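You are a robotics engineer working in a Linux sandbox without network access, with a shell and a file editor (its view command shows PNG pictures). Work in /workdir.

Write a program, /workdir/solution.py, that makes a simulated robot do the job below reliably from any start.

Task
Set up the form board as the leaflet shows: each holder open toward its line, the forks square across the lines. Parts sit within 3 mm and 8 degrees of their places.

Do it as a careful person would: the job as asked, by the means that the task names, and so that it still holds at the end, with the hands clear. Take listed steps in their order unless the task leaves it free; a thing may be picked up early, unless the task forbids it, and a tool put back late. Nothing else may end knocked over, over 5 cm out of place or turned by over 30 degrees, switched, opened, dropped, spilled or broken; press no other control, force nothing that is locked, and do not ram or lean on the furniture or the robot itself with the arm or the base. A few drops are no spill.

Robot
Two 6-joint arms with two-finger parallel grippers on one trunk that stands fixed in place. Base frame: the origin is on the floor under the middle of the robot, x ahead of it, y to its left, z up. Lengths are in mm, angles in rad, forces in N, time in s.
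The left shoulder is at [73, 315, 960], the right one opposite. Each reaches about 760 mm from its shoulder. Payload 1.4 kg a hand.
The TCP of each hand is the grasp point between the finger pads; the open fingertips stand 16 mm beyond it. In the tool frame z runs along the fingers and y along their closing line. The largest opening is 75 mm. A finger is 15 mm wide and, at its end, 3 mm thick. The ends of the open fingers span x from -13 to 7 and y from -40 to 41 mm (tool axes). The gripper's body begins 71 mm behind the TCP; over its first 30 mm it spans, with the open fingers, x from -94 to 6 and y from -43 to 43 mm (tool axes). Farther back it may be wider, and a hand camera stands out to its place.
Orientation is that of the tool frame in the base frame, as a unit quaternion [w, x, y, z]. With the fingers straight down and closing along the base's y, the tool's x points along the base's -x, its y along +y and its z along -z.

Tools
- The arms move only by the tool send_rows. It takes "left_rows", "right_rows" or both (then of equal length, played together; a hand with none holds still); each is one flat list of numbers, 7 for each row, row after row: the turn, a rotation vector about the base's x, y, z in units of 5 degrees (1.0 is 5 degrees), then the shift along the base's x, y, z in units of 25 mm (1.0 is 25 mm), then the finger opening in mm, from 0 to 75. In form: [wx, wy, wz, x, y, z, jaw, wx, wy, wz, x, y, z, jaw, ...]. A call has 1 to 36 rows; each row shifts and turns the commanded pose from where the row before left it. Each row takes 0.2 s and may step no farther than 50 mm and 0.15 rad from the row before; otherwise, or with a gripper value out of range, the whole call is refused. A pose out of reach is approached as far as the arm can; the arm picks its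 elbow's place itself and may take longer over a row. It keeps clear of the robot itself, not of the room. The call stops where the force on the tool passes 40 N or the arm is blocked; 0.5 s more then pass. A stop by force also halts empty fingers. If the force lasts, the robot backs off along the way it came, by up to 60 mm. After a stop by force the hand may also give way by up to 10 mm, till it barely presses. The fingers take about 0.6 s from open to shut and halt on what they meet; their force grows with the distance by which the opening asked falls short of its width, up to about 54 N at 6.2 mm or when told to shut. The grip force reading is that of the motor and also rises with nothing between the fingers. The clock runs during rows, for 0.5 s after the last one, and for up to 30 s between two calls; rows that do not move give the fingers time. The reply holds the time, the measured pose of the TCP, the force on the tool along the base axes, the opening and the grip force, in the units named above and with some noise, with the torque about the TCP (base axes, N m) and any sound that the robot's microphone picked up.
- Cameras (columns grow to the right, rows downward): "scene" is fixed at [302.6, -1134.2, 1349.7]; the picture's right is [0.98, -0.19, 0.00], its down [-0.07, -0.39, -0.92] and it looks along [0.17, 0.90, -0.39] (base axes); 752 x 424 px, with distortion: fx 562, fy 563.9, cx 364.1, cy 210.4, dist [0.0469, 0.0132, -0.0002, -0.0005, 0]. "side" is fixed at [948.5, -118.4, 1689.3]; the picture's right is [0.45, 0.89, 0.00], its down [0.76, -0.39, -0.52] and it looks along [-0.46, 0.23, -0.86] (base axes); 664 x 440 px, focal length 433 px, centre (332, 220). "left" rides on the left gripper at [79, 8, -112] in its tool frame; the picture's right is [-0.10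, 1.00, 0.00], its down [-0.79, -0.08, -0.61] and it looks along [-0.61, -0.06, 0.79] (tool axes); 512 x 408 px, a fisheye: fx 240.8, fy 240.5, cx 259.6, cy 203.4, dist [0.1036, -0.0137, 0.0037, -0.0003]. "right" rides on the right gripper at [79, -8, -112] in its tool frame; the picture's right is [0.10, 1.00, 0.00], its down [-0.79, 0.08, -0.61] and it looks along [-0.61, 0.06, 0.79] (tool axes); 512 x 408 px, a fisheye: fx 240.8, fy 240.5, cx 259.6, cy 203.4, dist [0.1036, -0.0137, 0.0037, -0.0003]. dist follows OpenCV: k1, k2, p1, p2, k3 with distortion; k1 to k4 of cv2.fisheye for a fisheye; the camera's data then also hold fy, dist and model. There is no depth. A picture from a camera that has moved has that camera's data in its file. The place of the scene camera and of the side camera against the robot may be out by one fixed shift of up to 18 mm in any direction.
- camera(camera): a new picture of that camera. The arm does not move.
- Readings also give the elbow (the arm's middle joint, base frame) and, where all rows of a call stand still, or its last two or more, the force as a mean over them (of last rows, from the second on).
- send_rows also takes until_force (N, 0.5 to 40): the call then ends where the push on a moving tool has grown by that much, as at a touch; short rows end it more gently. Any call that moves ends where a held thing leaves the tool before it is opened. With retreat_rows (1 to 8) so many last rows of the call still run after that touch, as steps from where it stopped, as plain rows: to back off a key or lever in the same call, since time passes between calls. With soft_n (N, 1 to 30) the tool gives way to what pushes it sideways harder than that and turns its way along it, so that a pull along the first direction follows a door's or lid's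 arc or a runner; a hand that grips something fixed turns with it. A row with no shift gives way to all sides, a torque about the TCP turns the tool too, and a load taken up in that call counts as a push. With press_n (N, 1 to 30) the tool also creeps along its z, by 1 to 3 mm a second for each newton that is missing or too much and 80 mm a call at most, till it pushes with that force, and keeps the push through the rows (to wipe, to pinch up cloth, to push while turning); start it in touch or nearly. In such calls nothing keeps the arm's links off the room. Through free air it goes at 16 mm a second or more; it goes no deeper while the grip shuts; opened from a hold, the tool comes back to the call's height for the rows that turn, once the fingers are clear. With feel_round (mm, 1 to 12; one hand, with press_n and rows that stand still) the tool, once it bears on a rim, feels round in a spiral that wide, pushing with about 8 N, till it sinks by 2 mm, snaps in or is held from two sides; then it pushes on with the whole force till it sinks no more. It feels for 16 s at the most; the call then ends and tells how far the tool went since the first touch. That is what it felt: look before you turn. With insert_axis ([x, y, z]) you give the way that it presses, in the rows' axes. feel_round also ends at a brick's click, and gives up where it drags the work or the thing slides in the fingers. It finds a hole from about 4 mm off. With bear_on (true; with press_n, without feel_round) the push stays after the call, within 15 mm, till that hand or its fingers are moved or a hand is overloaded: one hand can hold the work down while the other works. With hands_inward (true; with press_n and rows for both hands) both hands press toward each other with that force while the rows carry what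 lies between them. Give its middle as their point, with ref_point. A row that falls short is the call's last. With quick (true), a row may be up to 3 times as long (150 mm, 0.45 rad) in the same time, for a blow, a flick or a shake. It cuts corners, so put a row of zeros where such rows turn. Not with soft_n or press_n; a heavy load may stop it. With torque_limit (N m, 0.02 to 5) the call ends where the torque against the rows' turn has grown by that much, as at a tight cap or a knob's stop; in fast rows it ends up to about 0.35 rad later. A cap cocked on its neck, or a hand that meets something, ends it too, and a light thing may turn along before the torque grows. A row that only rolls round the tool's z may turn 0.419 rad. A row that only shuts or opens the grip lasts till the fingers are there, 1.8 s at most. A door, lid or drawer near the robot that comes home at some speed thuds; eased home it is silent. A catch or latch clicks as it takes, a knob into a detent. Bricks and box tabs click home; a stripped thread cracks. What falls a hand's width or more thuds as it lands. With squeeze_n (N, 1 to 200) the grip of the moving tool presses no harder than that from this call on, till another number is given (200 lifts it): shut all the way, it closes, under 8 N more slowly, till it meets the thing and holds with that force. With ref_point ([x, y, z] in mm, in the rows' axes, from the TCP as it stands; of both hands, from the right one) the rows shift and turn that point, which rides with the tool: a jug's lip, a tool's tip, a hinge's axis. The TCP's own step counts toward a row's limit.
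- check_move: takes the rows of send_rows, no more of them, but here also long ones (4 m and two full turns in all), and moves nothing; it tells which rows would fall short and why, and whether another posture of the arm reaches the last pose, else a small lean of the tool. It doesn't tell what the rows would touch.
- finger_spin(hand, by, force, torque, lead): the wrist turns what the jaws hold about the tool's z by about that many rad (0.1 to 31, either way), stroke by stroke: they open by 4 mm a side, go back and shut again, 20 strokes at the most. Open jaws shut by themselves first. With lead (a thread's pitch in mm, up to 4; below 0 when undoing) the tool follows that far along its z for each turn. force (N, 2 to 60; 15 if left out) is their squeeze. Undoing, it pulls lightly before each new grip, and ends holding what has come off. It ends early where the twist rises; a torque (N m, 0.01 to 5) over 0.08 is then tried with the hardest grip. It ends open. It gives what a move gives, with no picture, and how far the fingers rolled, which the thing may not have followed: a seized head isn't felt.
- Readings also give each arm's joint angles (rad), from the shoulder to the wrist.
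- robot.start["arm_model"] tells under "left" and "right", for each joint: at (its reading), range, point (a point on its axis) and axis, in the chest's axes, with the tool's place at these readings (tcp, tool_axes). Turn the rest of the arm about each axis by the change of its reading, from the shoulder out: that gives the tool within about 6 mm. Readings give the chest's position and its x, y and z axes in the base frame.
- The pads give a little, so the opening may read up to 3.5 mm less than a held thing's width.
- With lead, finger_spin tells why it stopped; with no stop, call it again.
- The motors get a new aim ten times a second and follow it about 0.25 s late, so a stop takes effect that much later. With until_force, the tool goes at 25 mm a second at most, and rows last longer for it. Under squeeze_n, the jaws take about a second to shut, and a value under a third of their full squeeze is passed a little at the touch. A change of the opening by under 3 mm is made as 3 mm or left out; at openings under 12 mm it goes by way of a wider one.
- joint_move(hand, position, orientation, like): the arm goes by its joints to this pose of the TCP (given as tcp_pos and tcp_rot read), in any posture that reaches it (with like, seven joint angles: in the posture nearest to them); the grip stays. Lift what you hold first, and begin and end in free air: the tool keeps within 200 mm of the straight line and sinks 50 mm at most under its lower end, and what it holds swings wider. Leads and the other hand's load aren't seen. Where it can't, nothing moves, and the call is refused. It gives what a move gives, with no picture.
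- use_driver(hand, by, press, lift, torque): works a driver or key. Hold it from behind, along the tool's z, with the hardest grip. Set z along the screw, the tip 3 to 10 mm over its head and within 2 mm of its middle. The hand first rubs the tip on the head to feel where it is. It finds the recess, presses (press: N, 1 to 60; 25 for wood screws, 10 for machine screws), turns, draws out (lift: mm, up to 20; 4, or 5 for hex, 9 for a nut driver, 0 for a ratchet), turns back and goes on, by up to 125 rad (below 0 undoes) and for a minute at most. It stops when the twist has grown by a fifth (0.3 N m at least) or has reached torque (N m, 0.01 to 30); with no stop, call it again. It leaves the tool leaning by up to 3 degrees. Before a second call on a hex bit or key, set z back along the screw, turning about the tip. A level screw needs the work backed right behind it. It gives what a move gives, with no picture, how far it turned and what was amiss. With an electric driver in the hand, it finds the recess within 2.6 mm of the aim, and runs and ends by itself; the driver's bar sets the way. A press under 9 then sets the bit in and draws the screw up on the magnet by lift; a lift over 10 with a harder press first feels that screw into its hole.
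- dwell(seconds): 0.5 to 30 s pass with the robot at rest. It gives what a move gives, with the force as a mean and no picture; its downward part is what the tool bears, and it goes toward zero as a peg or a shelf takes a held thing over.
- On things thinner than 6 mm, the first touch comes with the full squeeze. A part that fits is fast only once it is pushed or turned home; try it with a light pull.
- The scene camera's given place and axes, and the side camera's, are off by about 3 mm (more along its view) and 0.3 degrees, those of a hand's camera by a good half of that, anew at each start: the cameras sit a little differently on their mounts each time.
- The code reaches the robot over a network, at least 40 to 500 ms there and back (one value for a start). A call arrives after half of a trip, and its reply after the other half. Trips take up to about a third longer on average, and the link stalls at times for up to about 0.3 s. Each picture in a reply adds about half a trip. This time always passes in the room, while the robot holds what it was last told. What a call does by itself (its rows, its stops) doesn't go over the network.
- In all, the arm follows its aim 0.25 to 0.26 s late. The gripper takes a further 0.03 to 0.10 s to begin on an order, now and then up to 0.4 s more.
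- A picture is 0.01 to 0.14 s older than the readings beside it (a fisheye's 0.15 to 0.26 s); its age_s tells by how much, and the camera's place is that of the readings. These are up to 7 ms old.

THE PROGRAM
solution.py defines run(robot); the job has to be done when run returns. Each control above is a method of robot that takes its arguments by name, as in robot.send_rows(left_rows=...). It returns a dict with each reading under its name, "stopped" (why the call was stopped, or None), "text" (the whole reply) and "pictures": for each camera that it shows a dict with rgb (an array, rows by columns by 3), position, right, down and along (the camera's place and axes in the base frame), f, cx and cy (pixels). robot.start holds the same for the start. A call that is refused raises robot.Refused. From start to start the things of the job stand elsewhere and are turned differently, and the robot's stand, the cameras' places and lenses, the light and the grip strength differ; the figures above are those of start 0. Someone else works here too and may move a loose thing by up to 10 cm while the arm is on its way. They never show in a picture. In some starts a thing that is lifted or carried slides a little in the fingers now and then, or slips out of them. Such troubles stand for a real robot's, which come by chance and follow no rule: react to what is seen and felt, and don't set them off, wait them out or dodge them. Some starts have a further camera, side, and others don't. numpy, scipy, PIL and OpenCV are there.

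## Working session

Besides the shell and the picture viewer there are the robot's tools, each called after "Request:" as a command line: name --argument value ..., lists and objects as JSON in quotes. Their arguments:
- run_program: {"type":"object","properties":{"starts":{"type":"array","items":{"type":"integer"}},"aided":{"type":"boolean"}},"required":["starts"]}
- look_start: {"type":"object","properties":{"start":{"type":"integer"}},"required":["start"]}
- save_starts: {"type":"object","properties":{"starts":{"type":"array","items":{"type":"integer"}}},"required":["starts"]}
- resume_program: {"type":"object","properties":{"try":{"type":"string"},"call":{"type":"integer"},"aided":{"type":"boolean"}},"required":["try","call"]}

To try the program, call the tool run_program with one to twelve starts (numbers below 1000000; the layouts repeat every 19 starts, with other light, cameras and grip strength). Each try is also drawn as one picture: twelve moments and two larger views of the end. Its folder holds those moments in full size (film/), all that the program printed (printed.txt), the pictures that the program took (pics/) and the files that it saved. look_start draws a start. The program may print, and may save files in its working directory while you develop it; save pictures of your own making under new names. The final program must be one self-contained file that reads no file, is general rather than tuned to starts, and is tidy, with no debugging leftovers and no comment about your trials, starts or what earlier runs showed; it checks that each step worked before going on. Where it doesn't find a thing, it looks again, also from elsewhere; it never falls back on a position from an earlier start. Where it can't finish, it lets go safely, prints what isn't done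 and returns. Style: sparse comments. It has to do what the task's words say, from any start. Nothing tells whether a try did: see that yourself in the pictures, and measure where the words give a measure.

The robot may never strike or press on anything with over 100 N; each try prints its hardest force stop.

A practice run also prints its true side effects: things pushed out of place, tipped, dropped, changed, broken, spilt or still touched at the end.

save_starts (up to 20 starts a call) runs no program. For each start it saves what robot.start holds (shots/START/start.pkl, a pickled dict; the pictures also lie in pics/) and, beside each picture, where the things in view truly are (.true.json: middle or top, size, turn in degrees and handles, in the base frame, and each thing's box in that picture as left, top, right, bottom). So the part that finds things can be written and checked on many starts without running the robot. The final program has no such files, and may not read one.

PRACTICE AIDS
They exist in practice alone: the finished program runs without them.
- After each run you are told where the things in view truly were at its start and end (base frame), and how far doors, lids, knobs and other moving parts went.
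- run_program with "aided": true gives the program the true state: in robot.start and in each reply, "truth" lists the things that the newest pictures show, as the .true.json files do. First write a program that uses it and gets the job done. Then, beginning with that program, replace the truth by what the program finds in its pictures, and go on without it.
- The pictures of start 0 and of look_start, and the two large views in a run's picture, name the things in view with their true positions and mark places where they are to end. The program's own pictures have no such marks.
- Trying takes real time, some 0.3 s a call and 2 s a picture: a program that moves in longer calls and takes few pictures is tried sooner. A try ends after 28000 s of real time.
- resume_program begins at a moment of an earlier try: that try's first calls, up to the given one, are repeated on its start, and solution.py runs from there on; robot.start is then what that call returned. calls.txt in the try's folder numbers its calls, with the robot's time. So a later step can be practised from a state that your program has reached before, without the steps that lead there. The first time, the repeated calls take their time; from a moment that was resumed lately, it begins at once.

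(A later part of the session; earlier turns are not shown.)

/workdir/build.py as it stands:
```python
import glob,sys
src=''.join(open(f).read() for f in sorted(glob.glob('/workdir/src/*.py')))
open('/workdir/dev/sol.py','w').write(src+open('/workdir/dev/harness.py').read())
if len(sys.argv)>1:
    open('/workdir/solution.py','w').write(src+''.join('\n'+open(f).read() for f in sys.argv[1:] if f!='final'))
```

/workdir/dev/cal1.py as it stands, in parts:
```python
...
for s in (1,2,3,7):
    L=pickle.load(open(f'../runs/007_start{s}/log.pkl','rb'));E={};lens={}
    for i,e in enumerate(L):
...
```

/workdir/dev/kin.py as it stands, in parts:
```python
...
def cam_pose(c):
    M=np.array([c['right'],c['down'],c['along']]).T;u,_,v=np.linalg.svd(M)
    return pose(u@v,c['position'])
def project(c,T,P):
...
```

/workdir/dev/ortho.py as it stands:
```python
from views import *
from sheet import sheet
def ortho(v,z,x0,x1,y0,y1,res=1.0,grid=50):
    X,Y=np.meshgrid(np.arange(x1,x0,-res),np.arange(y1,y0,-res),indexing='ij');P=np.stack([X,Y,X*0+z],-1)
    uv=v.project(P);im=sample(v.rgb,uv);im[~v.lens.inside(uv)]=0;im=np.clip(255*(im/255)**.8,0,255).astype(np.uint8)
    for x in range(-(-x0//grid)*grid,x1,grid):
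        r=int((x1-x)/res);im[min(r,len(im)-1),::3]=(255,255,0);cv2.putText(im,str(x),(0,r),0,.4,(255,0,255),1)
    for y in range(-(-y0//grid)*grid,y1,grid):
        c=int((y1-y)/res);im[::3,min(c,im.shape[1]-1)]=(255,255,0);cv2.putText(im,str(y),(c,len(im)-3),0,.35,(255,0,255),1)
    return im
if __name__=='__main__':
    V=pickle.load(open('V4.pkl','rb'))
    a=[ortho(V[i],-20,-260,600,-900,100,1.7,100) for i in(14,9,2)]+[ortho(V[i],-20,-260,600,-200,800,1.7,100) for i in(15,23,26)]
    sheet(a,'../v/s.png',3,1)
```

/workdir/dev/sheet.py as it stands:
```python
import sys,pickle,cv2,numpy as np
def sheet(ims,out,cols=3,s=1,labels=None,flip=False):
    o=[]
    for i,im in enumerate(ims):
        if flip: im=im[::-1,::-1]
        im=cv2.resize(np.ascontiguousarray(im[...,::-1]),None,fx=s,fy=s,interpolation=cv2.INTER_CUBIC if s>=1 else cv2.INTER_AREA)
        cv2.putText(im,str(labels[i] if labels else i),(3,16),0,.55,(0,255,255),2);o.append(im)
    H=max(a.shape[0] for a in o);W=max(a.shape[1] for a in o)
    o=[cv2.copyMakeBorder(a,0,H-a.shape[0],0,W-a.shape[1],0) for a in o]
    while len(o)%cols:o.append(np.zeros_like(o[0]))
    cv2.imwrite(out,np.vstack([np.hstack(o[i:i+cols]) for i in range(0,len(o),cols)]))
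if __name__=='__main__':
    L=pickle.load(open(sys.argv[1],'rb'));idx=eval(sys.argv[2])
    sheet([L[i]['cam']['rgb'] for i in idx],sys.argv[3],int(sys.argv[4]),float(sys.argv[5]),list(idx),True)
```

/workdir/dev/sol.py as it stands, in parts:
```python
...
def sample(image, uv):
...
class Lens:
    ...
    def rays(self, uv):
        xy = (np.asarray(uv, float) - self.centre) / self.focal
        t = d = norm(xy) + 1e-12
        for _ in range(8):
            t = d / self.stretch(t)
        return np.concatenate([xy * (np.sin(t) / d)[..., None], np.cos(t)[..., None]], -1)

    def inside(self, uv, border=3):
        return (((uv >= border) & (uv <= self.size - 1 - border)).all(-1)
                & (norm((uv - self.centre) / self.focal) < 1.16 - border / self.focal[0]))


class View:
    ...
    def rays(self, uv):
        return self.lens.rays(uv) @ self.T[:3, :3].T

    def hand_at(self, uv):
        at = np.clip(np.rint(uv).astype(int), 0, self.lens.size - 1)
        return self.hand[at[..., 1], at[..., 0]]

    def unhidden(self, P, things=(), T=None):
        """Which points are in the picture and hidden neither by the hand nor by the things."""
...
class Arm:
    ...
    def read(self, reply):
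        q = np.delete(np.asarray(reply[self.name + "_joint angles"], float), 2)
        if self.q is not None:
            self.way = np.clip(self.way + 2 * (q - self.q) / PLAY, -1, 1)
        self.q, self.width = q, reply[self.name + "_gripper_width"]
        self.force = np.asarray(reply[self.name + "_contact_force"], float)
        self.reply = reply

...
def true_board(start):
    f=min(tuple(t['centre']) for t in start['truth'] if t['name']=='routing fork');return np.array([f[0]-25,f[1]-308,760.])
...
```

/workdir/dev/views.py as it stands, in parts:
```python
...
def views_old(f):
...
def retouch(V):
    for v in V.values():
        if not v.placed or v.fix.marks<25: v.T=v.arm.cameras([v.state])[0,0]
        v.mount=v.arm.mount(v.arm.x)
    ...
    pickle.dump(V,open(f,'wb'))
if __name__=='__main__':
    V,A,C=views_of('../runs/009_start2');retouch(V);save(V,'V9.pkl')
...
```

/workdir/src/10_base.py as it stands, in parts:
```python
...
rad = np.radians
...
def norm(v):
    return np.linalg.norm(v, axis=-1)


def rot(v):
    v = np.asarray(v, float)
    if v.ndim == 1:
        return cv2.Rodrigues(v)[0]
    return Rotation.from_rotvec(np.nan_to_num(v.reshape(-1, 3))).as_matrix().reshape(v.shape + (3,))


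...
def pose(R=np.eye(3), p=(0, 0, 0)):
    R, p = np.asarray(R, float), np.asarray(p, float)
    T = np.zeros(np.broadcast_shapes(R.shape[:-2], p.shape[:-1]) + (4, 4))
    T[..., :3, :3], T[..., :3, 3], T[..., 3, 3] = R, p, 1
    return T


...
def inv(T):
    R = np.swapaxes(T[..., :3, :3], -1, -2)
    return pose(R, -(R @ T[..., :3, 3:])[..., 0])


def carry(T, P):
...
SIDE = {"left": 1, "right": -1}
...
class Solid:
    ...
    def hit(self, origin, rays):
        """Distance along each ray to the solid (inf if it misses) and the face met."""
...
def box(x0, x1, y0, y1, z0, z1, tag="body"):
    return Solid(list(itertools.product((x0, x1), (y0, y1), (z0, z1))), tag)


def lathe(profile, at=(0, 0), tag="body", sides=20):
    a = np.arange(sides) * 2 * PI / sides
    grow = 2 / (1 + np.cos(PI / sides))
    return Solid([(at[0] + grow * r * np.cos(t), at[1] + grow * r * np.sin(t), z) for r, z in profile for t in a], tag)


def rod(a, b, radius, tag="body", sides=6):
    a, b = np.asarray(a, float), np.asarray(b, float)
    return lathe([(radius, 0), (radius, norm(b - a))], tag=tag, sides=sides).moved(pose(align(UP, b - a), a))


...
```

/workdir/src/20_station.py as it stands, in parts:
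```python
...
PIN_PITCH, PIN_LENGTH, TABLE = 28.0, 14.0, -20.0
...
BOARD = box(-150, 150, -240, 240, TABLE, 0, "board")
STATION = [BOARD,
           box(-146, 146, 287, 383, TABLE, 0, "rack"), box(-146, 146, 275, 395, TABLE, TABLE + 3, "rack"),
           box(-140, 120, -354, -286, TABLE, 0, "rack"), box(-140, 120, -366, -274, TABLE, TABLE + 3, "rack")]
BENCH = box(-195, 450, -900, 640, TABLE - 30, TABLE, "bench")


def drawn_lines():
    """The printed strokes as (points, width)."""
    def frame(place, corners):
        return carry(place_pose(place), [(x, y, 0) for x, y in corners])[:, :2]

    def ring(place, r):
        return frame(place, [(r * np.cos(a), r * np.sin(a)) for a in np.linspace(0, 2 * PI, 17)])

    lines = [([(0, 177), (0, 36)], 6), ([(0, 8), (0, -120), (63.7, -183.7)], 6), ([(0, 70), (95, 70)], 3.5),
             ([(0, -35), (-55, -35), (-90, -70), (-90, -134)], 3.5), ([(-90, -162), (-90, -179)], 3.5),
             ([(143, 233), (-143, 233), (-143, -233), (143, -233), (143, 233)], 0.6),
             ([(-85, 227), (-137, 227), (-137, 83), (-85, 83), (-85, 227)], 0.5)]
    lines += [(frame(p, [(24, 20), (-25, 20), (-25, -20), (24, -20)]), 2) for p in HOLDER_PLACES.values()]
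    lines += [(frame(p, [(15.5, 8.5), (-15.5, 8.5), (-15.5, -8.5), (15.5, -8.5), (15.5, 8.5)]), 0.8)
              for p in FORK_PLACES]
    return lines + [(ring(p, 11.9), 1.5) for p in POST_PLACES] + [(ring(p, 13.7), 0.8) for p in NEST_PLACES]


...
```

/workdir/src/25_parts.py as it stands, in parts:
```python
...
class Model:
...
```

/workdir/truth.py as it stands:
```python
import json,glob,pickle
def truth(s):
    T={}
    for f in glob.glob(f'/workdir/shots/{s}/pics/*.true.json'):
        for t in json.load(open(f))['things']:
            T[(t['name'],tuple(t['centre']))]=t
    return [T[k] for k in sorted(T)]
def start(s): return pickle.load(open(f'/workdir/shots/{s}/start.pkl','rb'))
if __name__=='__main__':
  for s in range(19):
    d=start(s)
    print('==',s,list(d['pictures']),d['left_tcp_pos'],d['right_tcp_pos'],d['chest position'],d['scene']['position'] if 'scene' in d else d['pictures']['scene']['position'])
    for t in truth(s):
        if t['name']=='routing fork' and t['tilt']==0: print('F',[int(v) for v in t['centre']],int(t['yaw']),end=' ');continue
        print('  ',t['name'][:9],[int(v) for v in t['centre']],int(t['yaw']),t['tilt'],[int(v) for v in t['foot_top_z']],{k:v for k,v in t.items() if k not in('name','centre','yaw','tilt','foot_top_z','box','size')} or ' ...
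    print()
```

View /workdir/v/s.png

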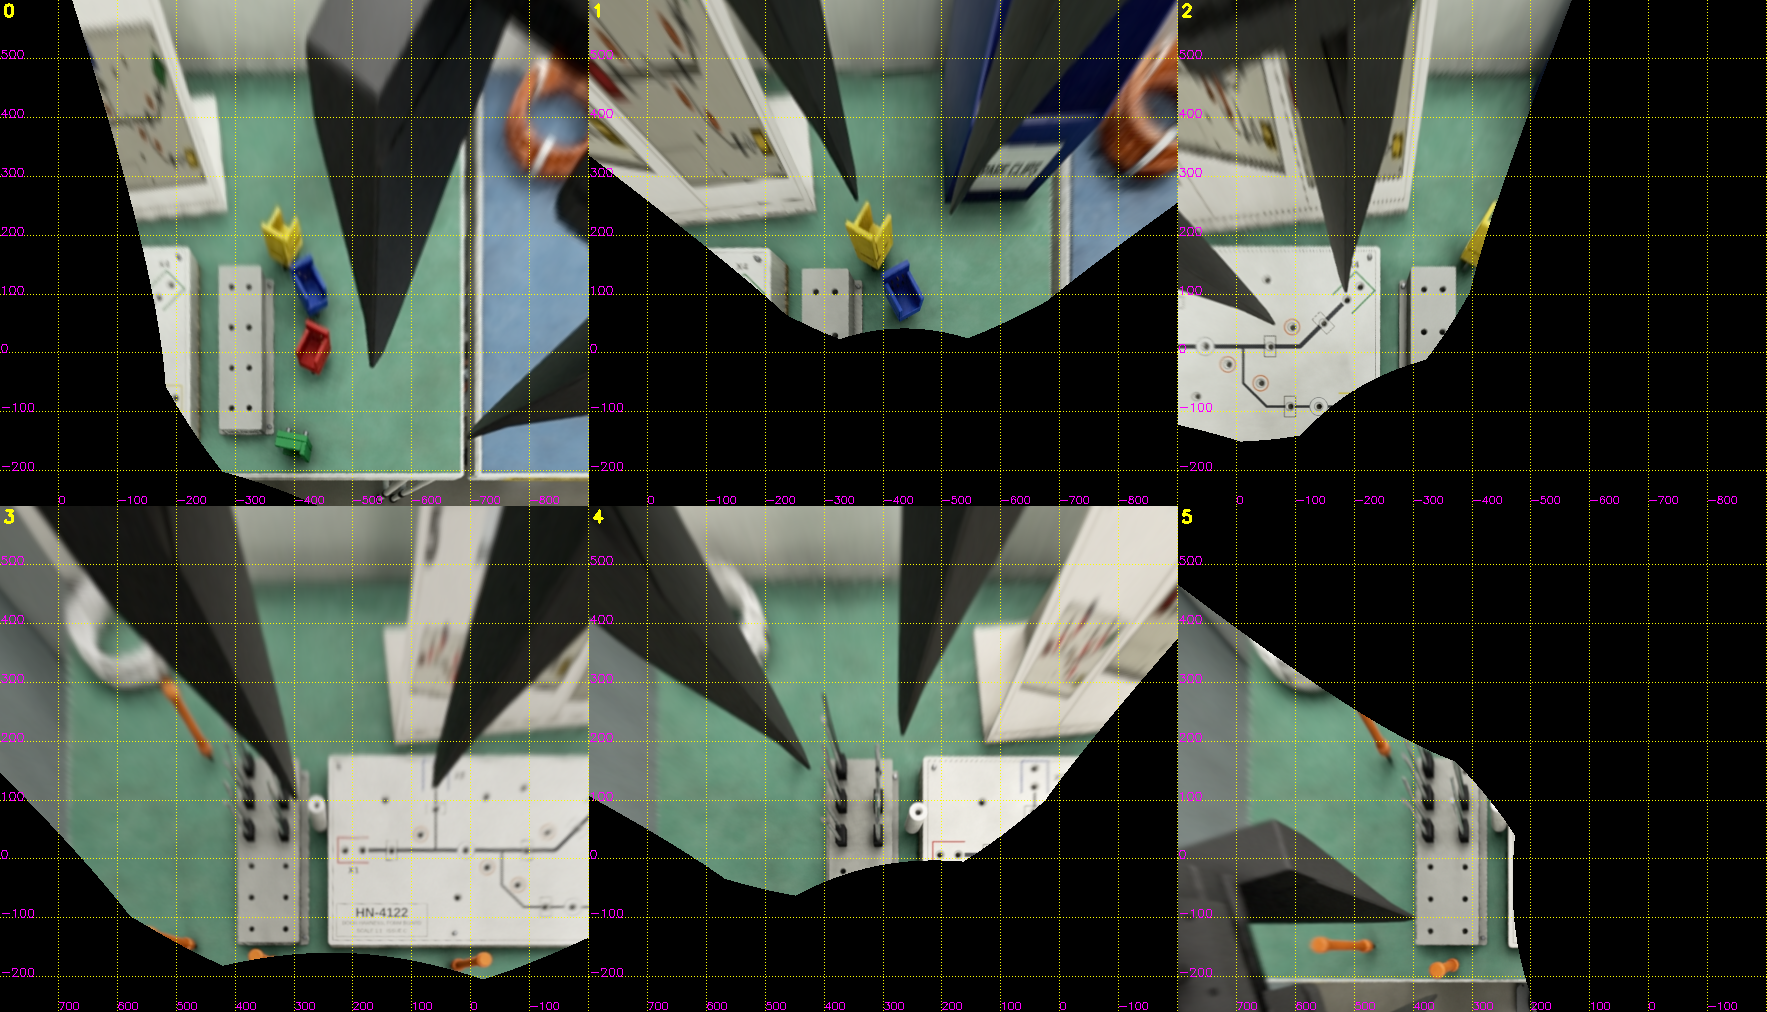

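```bash
cd /workdir/dev; cat > z5.py <<'E'
from ortho import *
import kin,sys;sys.path.insert(0,'..')
from truth import *
V=pickle.load(open('V4.pkl','rb'))
a=[ortho(V[i],z,-180,180,y0,y0+190,.65,20) for i,z,y0 in[(24,0,230),(24,-17,230),(26,-17,230),(13,0,-410),(13,-17,-410),(10,-17,-410)]]
sheet(a,'../v/s.png',6,1)
ims=[]
for s in range(19):
    d=start(s);f=min(tuple(t['centre']) for t in truth(s) if t['name']=='routing fork');B=np.array([f[0]-25,f[1]-308,760.])
    c=d['pictures']['side'];X,Y=np.meshgrid(np.arange(600,-300,-4.),np.arange(800,-800,-4.),indexing='ij');P=np.stack([X,Y,X*0-20],-1)
    uv=kin.project(c,kin.cam_pose(c),P+B);im=sample(c['rgb'],uv).copy();im[(uv<0).any(-1)|(uv>c['rgb'].shape[1::-1]).any(-1)]=0
    for x0,x1,y0,y1 in[(-210,470,-690,690),(250,460,-660,-500),(290,470,500,680)]: cv2.rectangle(im,((800-y1)//4,(600-x1)//4),((800-y0)//4,(600-x0)//4),(255,0,255))
    ims.append(im)
sheet(ims,'../v/t.png',4,1.1)
E
python3 z5.py
```

```text
(no output)
```

View /workdir/v/s.png

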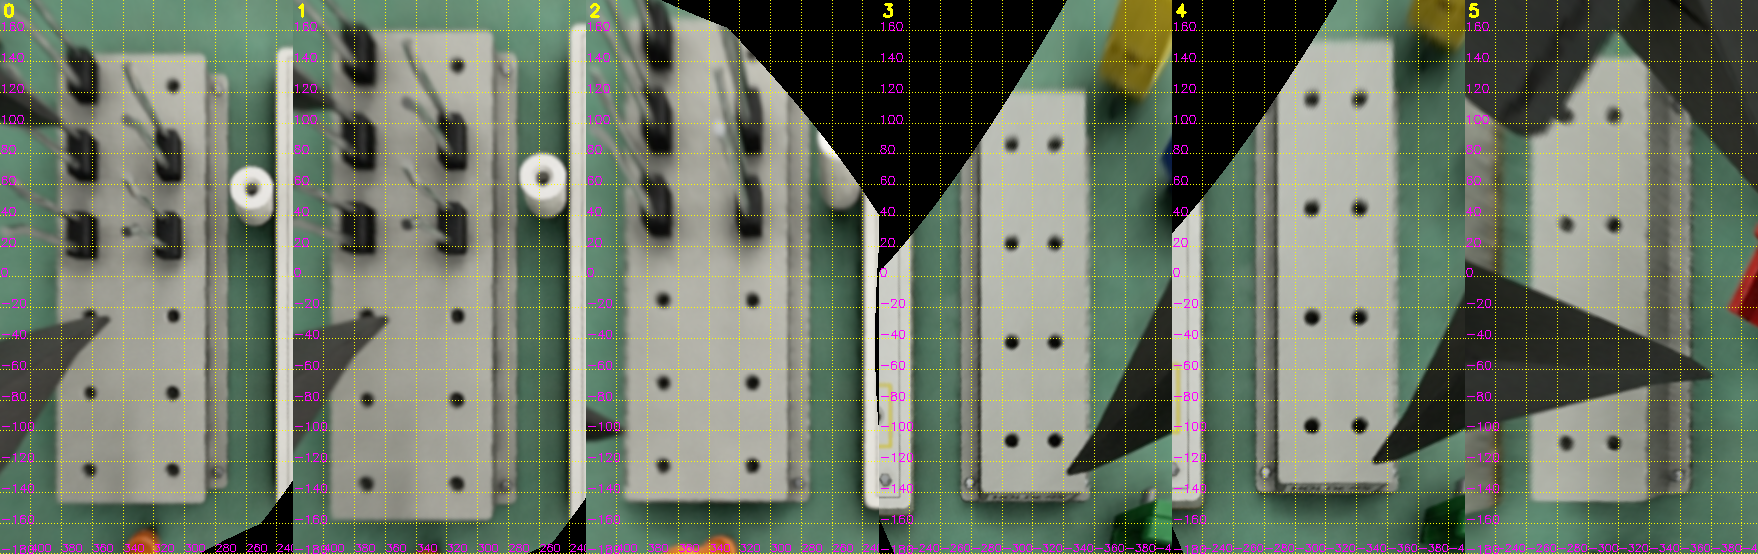

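View /workdir/v/t.png

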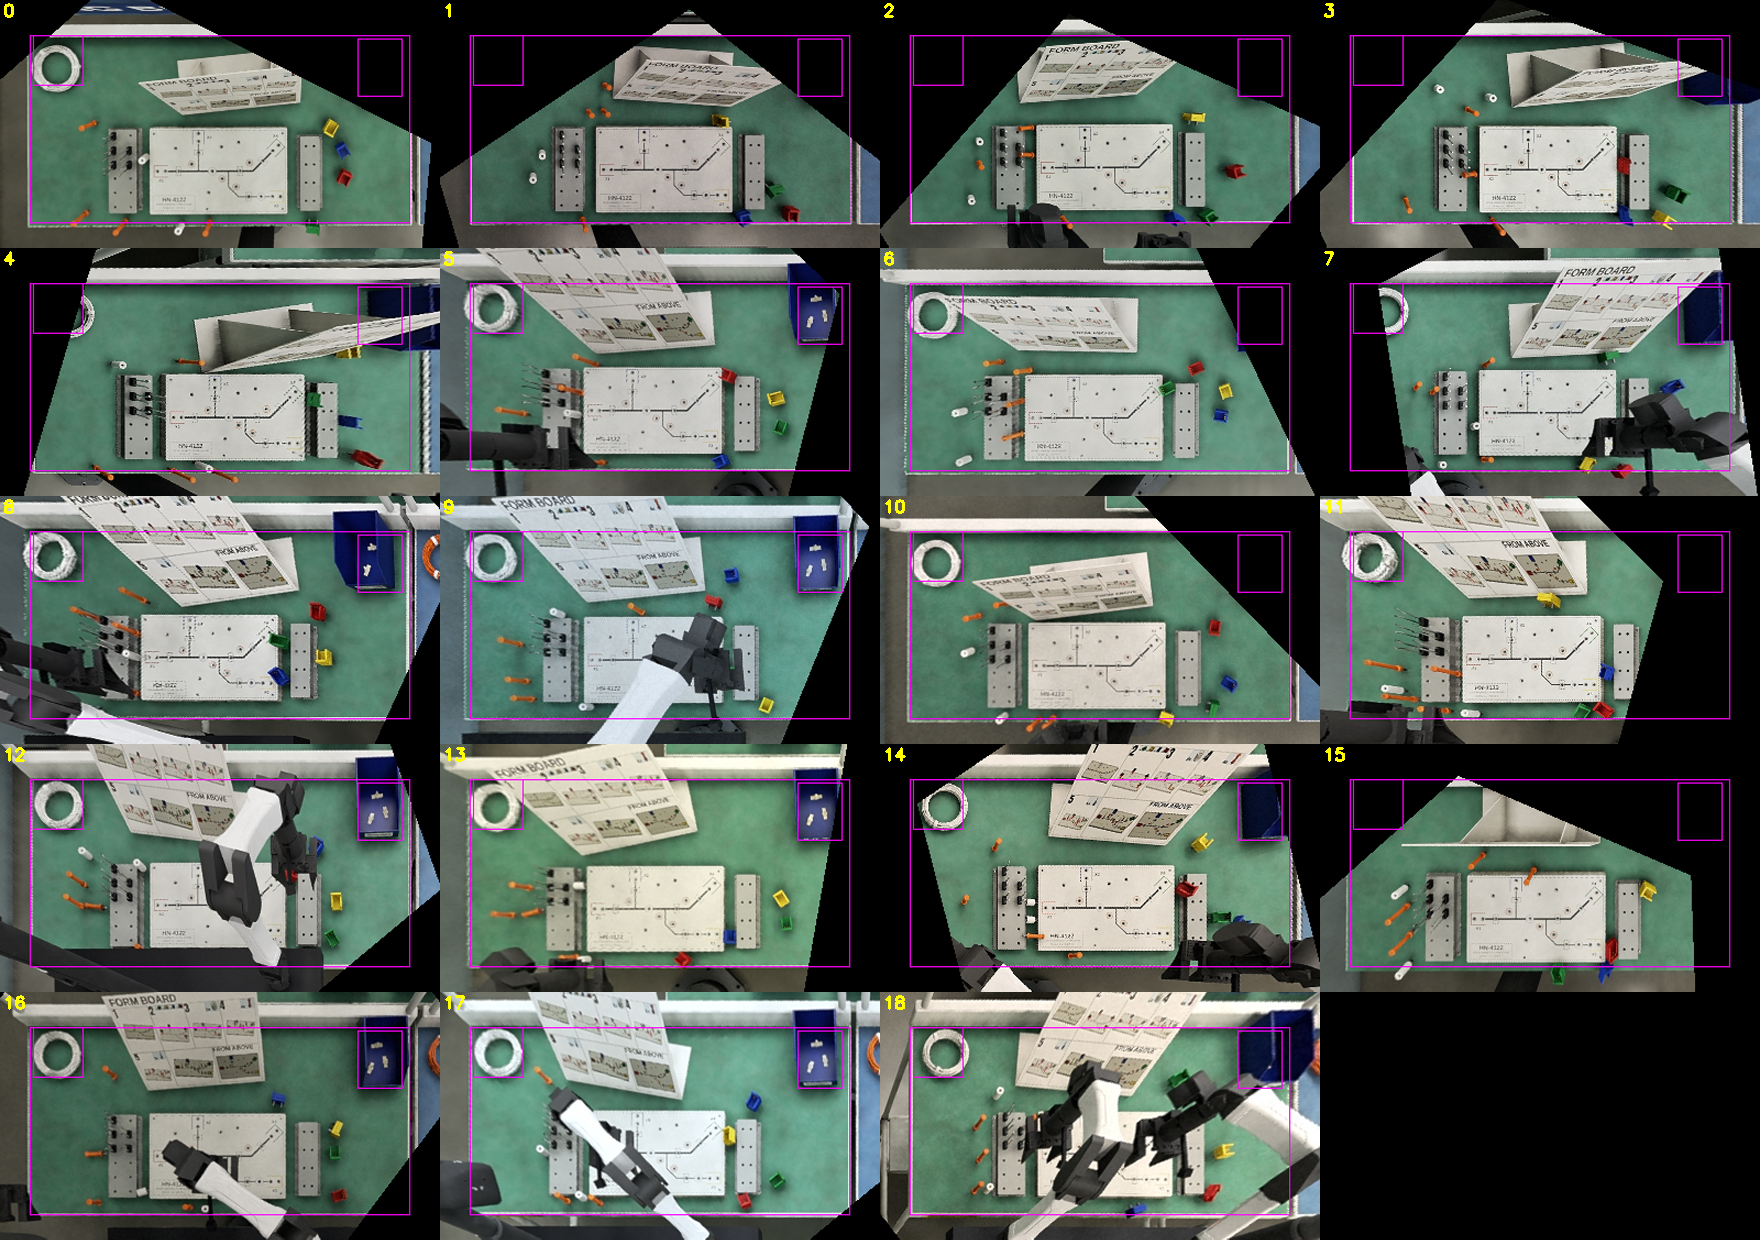

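```bash
cd /workdir && python3 - <<'E'
s=open('src/20_station.py').read()
a=s.index('STATION = [BOARD');b=s.index('def drawn_lines')
s=s[:a]+'''STATION = [BOARD,
           box(-145, 145, 287, 383, TABLE, 0, "rack"), box(-145, 145, 275, 395, TABLE, TABLE + 3, "rack"),
           box(-140, 120, -354, -286, TABLE, 0, "rack"), box(-140, 120, -366, -274, TABLE, TABLE + 3, "rack"),
           box(245, 470, -665, -495, TABLE, 110, "bin"), box(285, 470, 495, 685, TABLE, 15, "coil")]
BENCH = box(-207, 470, -685, 685, TABLE - 30, TABLE, "bench")


'''+s[b:]
open('src/20_station.py','w').write(s)
s=open('src/25_parts.py').read()
s+='''

def pin(x=0):
    return lathe([(2.7, -PIN_LENGTH), (3.7, 1 - PIN_LENGTH), (3.7, 0.3)], (x, 0), "steel", 12)


HOLDER = Model("holder", [box(-22.8, 22.8, -17.8, 17.8, 0.3, 9.2), box(-22.8, -16.1, -17.8, 17.8, 9.2, 29.6),
                          box(-16.1, 22.8, 12.9, 17.8, 9.2, 23.6), box(-16.1, 22.8, -17.8, -12.9, 9.2, 23.6),
                          pin(-14), pin(14)], pins=((-14, 0), (14, 0)))
NEST = Model("nest", [lathe([(12, 0), (12, 29.7)]), pin(), lathe([(3.6, 29.6), (3.6, 29.8)], tag="bore", sides=12)], 0)
POST = Model("post", [lathe([(10, 0), (10, 4.4)]), lathe([(6.5, 4.4), (6.5, 54.3)]),
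                      lathe([(9.6, 54.3), (9.6, 57.2)]), pin()], 0)
FORK = Model("fork", [box(-13.2, 13.2, -6.8, 6.8, 0, 12), pin()]
             + [rod((s * x0, 0, z0), (s * x1, 0, z1), 2.4, "steel", 10) for s in (1, -1)
                for x0, z0, x1, z1 in ((8.6, 12, 8.6, 46), (8.6, 46, 12.5, 60.5))], 2)
'''
open('src/25_parts.py','w').write(s)
E
python3 build.py; cd dev; cat > col.py <<'E'
from views import *
import sys;sys.path.insert(0,'..')
from truth import truth
def true_parts(s):
    tr=truth(s);B=true_board({'truth':tr});out=[]
    for t in tr:
        m={'clip':NEST,'guid':POST,'conn':HOLDER,'rout':FORK}.get(t['name'][:4])
        if m is None: continue
        c=np.array(t['centre'])-B;T=None
        if t['tilt']==0: T=pose(rot([0,0,rad(t['yaw']+{HOLDER:180,FORK:90}.get(m,0))]),[c[0],c[1],t['foot_top_z'][0]+14-760])
        out.append((m,T,c,t))
    return out
def samples(v,s):
    out=collections.defaultdict(list);G=np.stack(np.meshgrid(np.arange(-140,140,8),np.arange(-230,230,8),[0]),-1).reshape(-1,3);G=G[v.unhidden(G)]
    if len(G)<100: return out
    c=sample(v.rgb,v.project(G));g=c.mean(1);white=np.median(c[g>np.percentile(g,50)],0)
    def add(k,P): out[k].append(sample(v.rgb,v.project(P[v.unhidden(P)]))/white)
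    add('board',G);out['white'].append(white[None]/255)
    add('table',np.stack(np.meshgrid(np.arange(-190,200,12),np.r_[-560:-420:12,450:560:12],[-20]),-1).reshape(-1,3))
    add('rack',np.stack(np.meshgrid(np.arange(-130,0,6),np.r_[-345:-290:6,295:375:6],[0]),-1).reshape(-1,3))
    for m,T,c,t in true_parts(s):
        if T is None or norm(c-v.T[:3,3])>420: continue
        uv=v.project(carry(T,m.middle));U=uv+np.stack(np.meshgrid(np.arange(-50,50.),np.arange(-50,50.)),-1);R=v.rays(U)@T[:3,:3];e=carry(inv(T),v.T[:3,3])
        D=np.array([x.hit(e,R)[0] for x in m.solids]);tag=np.array([x.tag for x in m.solids])[D.argmin(0)];ok=np.isfinite(D.min(0))&v.lens.inside(U)&(v.hand_at(U)>1e3)
        for tg in('body','steel'):
            k=cv2.erode((ok&(tag==tg)).astype(np.uint8),np.ones((3,3)),iterations=2 if tg=='body' else 1)>0
            if k.sum()<3: continue
            px=sample(v.rgb,U[k])/white;name=m.kind+' '+tg
            if name=='holder body': h=np.median((cv2.cvtColor(px[None],cv2.COLOR_RGB2HSV)[0,:,0]+30)%360);name=['red','yellow','green','blue'][np.argmin(abs(h-np.array([30,82,165,260])))]
            out[name].append(px)
    return out
def report(V,s):
    for h in SIDE:
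        S=collections.defaultdict(list)
        for v in V.values():
            if v.arm.name==h and v.placed:
                for k,x in samples(v,s).items(): S[k]+=x
        for k in S:
            c=np.vstack(S[k]).astype(np.float32)
            if len(c)<3: continue
            H=cv2.cvtColor(c[None],cv2.COLOR_RGB2HSV)[0];H[:,0]=(H[:,0]+30)%360-30
            ALL[k].append('%d%s n%5d H%s S%s V%s'%(s,h[0],len(c),*np.percentile(H*[1,100,100],[5,50,95],axis=0).T.round().astype(int)))
if __name__=='__main__':
  ALL=collections.defaultdict(list)
  report(pickle.load(open('V4.pkl','rb')),0)
  for s in (1,2,3,7):
    V,A=views_old(f'../runs/007_start{s}/log.pkl');retouch(V);report(V,s)
  for k in sorted(ALL): print(k);print('  '+'\n  '.join(ALL[k]))
E
python3 col.py
```

```text
blue
  0r n 4039 H[224 229 237] S[68 89 98] V[14 32 70]
  1l n  414 H[227 233 235] S[72 91 97] V[12 17 68]
  1r n 5643 H[227 229 235] S[71 86 97] V[14 48 83]
  7r n  940 H[224 228 236] S[70 86 96] V[15 54 81]
board
  0l n11151 H[  7  70 275] S[0 1 4] V[ 78  98 104]
  0r n11398 H[  7  65 275] S[0 1 4] V[ 77  98 103]
  1l n45356 H[ -2 149 290] S[0 0 2] V[ 79  98 102]
  1r n40204 H[ -7 166 304] S[0 1 4] V[ 76  97 106]
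  2l n42023 H[  2 153 299] S[0 0 3] V[ 80  98 103]
  2r n42344 H[  6 155 279] S[0 0 4] V[ 78  98 104]
  3l n46625 H[ -1  93 294] S[0 0 3] V[ 77  98 103]
  3r n41801 H[  4  91 282] S[0 0 4] V[ 79  99 103]
  7l n41618 H[ -2 106 296] S[0 0 2] V[ 81  99 102]
  7r n41150 H[ -7 128 303] S[0 1 3] V[ 81  98 103]
fork body
  0l n 2668 H[ 23  87 246] S[ 1  7 22] V[ 2  7 33]
  1l n 4452 H[ 58 227 283] S[ 2  6 13] V[ 3  9 20]
  1r n  659 H[116 204 267] S[ 4 15 40] V[ 2  6 16]
  2l n 4539 H[ 21 198 219] S[ 5 13 74] V[ 2  9 51]
  2r n 1922 H[ 18 189 239] S[ 3 11 79] V[ 3  8 85]
  3l n 2942 H[ 17 165 251] S[ 2  8 32] V[ 1  6 40]
  3r n 2029 H[ 22 163 234] S[ 2  7 20] V[ 2  6 34]
  7l n 5225 H[ 30 206 267] S[ 2  6 16] V[ 3 11 18]
  7r n 4176 H[130 213 259] S[ 3  9 19] V[ 3  9 36]
fork steel
  0l n 2911 H[ 68 121 155] S[ 3  6 22] V[21 45 61]
  1l n 5345 H[160 177 211] S[ 2  6 17] V[23 51 71]
  1r n  567 H[155 176 213] S[ 1  4 17] V[30 55 71]
  2l n 5594 H[ 23 161 187] S[ 3  9 24] V[20 46 63]
  2r n 1676 H[ 20 151 183] S[ 2  7 23] V[28 55 71]
  3l n 5542 H[ 27 144 185] S[ 2  7 21] V[18 44 69]
  3r n 1878 H[ 22 128 162] S[ 2  7 20] V[29 56 72]
  7l n 7836 H[116 155 197] S[ 2  6 17] V[25 53 70]
  7r n 4339 H[ 81 157 186] S[ 2  5 16] V[33 62 79]
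green
  2r n 2259 H[127 136 138] S[62 79 93] V[13 29 62]
  3r n 1869 H[110 134 137] S[60 83 97] V[ 4 24 54]
holder steel
  0r n   85 H[ 95 141 160] S[29 47 71] V[ 4 11 16]
  1l n    8 H[151 157 173] S[67 73 77] V[4 4 5]
  1r n    7 H[168 179 194] S[52 60 75] V[2 4 5]
  2r n    3 H[130 130 138] S[92 93 96] V[3 4 4]
  3r n   28 H[115 144 149] S[58 72 83] V[ 5  7 10]
  7r n    5 H[160 174 187] S[63 65 76] V[ 9 11 11]
nest body
  0l n 5893 H[ 46  94 246] S[1 2 9] V[ 39  80 108]
  1l n 1462 H[139 177 214] S[1 3 7] V[ 55  71 102]
  2l n 1079 H[131 159 232] S[1 3 5] V[ 68  78 102]
  3l n 1431 H[ 95 120 208] S[1 5 8] V[ 50  67 105]
  3r n  173 H[102 136 210] S[1 3 6] V[ 64  75 109]
  7l n10425 H[ 54 171 259] S[0 1 3] V[ 63  92 106]
  7r n 2953 H[ 24  93 272] S[0 1 2] V[ 64  85 107]
nest steel
  0l n   11 H[45 51 57] S[ 2  6 16] V[12 46 83]
  1l n   27 H[146 154 162] S[16 40 53] V[ 9 14 25]
  2l n   16 H[149 157 164] S[ 9 39 57] V[10 16 43]
  3l n   25 H[130 143 149] S[32 65 83] V[ 5  7 13]
  3r n    3 H[136 136 140] S[36 47 56] V[ 8  9 12]
  7l n   18 H[ 34 128 154] S[ 0 14 48] V[14 54 93]
  7r n   14 H[ 30  48 156] S[ 0  1 56] V[10 89 93]
post body
  0l n 3397 H[19 21 26] S[76 87 96] V[ 38  73 105]
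  0r n  721 H[20 22 27] S[76 91 97] V[ 63  78 102]
  1l n 8748 H[19 21 25] S[70 88 95] V[ 46  70 101]
  1r n 2411 H[19 21 24] S[77 89 95] V[ 50  74 113]
  2l n 9993 H[20 22 28] S[74 84 94] V[ 39  80 103]
  2r n 2073 H[20 22 25] S[78 87 95] V[60 77 99]
  3l n 8982 H[17 21 25] S[77 88 97] V[ 32  73 102]
  3r n 2524 H[20 22 25] S[78 87 94] V[ 68  86 103]
  7l n14190 H[19 22 28] S[63 82 93] V[ 49  79 101]
  7r n 4560 H[19 22 28] S[61 85 93] V[ 54  76 100]
post steel
  0l n    4 H[ 47  83 104] S[42 54 65] V[ 9 10 12]
  0r n   23 H[ 45 128 145] S[37 46 61] V[ 9 12 15]
  1l n   90 H[ 35 118 155] S[25 39 55] V[ 8 14 18]
  1r n   44 H[ 29 123 158] S[26 46 73] V[ 7 10 24]
  2l n   25 H[ 44  96 148] S[23 39 48] V[ 8 12 16]
  2r n   44 H[ 37 132 155] S[31 46 66] V[ 8  9 17]
  3l n   51 H[ 54 121 151] S[43 58 81] V[ 4  7 11]
  3r n   23 H[ 31  81 149] S[32 56 87] V[ 6 14 18]
  7l n  146 H[ 13  56 159] S[ 0  7 43] V[13 56 96]
  7r n  137 H[ 14  53 174] S[ 1  7 62] V[ 8 26 92]
rack
  0l n 1677 H[62 74 97] S[1 3 4] V[61 70 85]
  0r n 2612 H[ 67  79 118] S[1 3 5] V[65 77 84]
  1l n 5170 H[174 197 210] S[1 2 4] V[66 75 85]
  1r n 5664 H[174 201 222] S[2 3 5] V[61 75 92]
  2l n 5555 H[166 181 191] S[3 4 6] V[64 74 82]
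  2r n 5873 H[170 183 193] S[3 4 5] V[65 75 85]
  3l n 6674 H[ 96 143 170] S[1 2 6] V[58 76 83]
  3r n 6990 H[ 25 147 182] S[ 1  2 26] V[61 78 87]
  7l n 6917 H[124 162 200] S[1 1 3] V[70 79 88]
  7r n 5917 H[131 172 215] S[1 1 3] V[71 82 90]
red
  0r n10646 H[0 1 4] S[76 89 98] V[16 43 79]
  2r n  215 H[1 2 6] S[71 85 91] V[20 27 73]
table
  0l n 1580 H[ 10 150 224] S[28 35 86] V[27 55 70]
  0r n 2620 H[ 27 150 208] S[ 7 33 86] V[16 60 71]
  1l n 6632 H[137 159 161] S[19 34 53] V[37 63 70]
  1r n 5339 H[143 160 167] S[ 8 35 42] V[37 60 73]
  2l n 5825 H[ 47 159 161] S[13 36 63] V[35 62 71]
  2r n 5871 H[ 29 158 162] S[ 7 36 44] V[36 58 70]
  3l n 8295 H[ 85 155 157] S[32 35 80] V[26 61 68]
  3r n 6854 H[124 155 157] S[19 35 65] V[36 59 71]
  7l n 6994 H[152 158 224] S[30 34 77] V[41 68 76]
  7r n 6700 H[ 44 157 210] S[16 33 72] V[48 66 78]
white
  0l n    9 H[45 47 48] S[5 5 5] V[75 84 90]
  0r n   12 H[72 73 75] S[4 4 5] V[75 82 85]
  1l n   30 H[33 34 34] S[5 5 5] V[75 78 82]
  1r n   30 H[140 145 151] S[3 3 3] V[78 84 89]
  2l n   30 H[111 124 134] S[0 1 1] V[ 84  93 100]
  2r n   30 H[41 42 45] S[3 3 3] V[81 86 91]
  3l n   30 H[70 72 74] S[3 3 3] V[69 73 77]
  3r n   30 H[59 60 61] S[4 4 5] V[73 77 84]
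  7l n   30 H[38 38 39] S[8 8 8] V[73 79 85]
  7r n   30 H[39 40 41] S[2 2 3] V[76 85 92]
yellow
  0r n 1776 H[48 49 52] S[71 86 92] V[38 65 94]
  3r n 2637 H[48 50 53] S[70 86 92] V[ 45  60 108]
```

```bash
cd /workdir/dev; cat > z6.py <<'E'
from ortho import *
import kin,sys;sys.path.insert(0,'..')
from truth import *
ims=[]
B=box(-100,130,-390,390,890,950)
for s,k in[(0,'side'),(0,'scene'),(2,'scene'),(17,'scene'),(11,'scene'),(14,'side')]:
    c=start(s)['pictures'][k];im=(255*(c['rgb']/255)**.55).astype(np.uint8)
    for a,b,_,_ in B.edges:
        for p in kin.project(c,kin.cam_pose(c),np.linspace(a,b,30)): cv2.circle(im,tuple(np.clip(p,-9,2000).round().astype(int).tolist()),1,(255,0,255),-1)
    ims.append(im)
sheet(ims,'../v/s.png',2,1)
# board print mosaic
V,A=views_old('../runs/007_start2/log.pkl');S=[]
for v in V.values():
    if v.placed and v.fix.share>.6:
        X,Y=np.meshgrid(np.arange(150,-150,-.5),np.arange(240,-240,-.5),indexing='ij');P=np.stack([X,Y,X*0],-1);uv=v.project(P)
        g=sample(v.gray,uv)/v.white;g[~(v.lens.inside(uv)&(v.hand_at(uv)>1e3)&(norm(P-v.T[:3,3])<300))]=np.nan;S.append(g)
im=np.clip(np.nan_to_num(np.nanmedian(S,0))*250,0,255).astype(np.uint8);im=cv2.cvtColor(im,cv2.COLOR_GRAY2BGR)
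for x in range(-140,150,20): im[(150-x)*2,::4]=(0,0,255);cv2.putText(im,str(x),(0,(150-x)*2),0,.35,(255,0,0))
for y in range(-220,240,20): im[::4,(240-y)*2]=(0,0,255);cv2.putText(im,str(y),((240-y)*2,10),0,.35,(255,0,0))
cv2.imwrite('../v/t.png',im)
E
python3 z6.py 2>/dev/null
```

```text
(no output)
```

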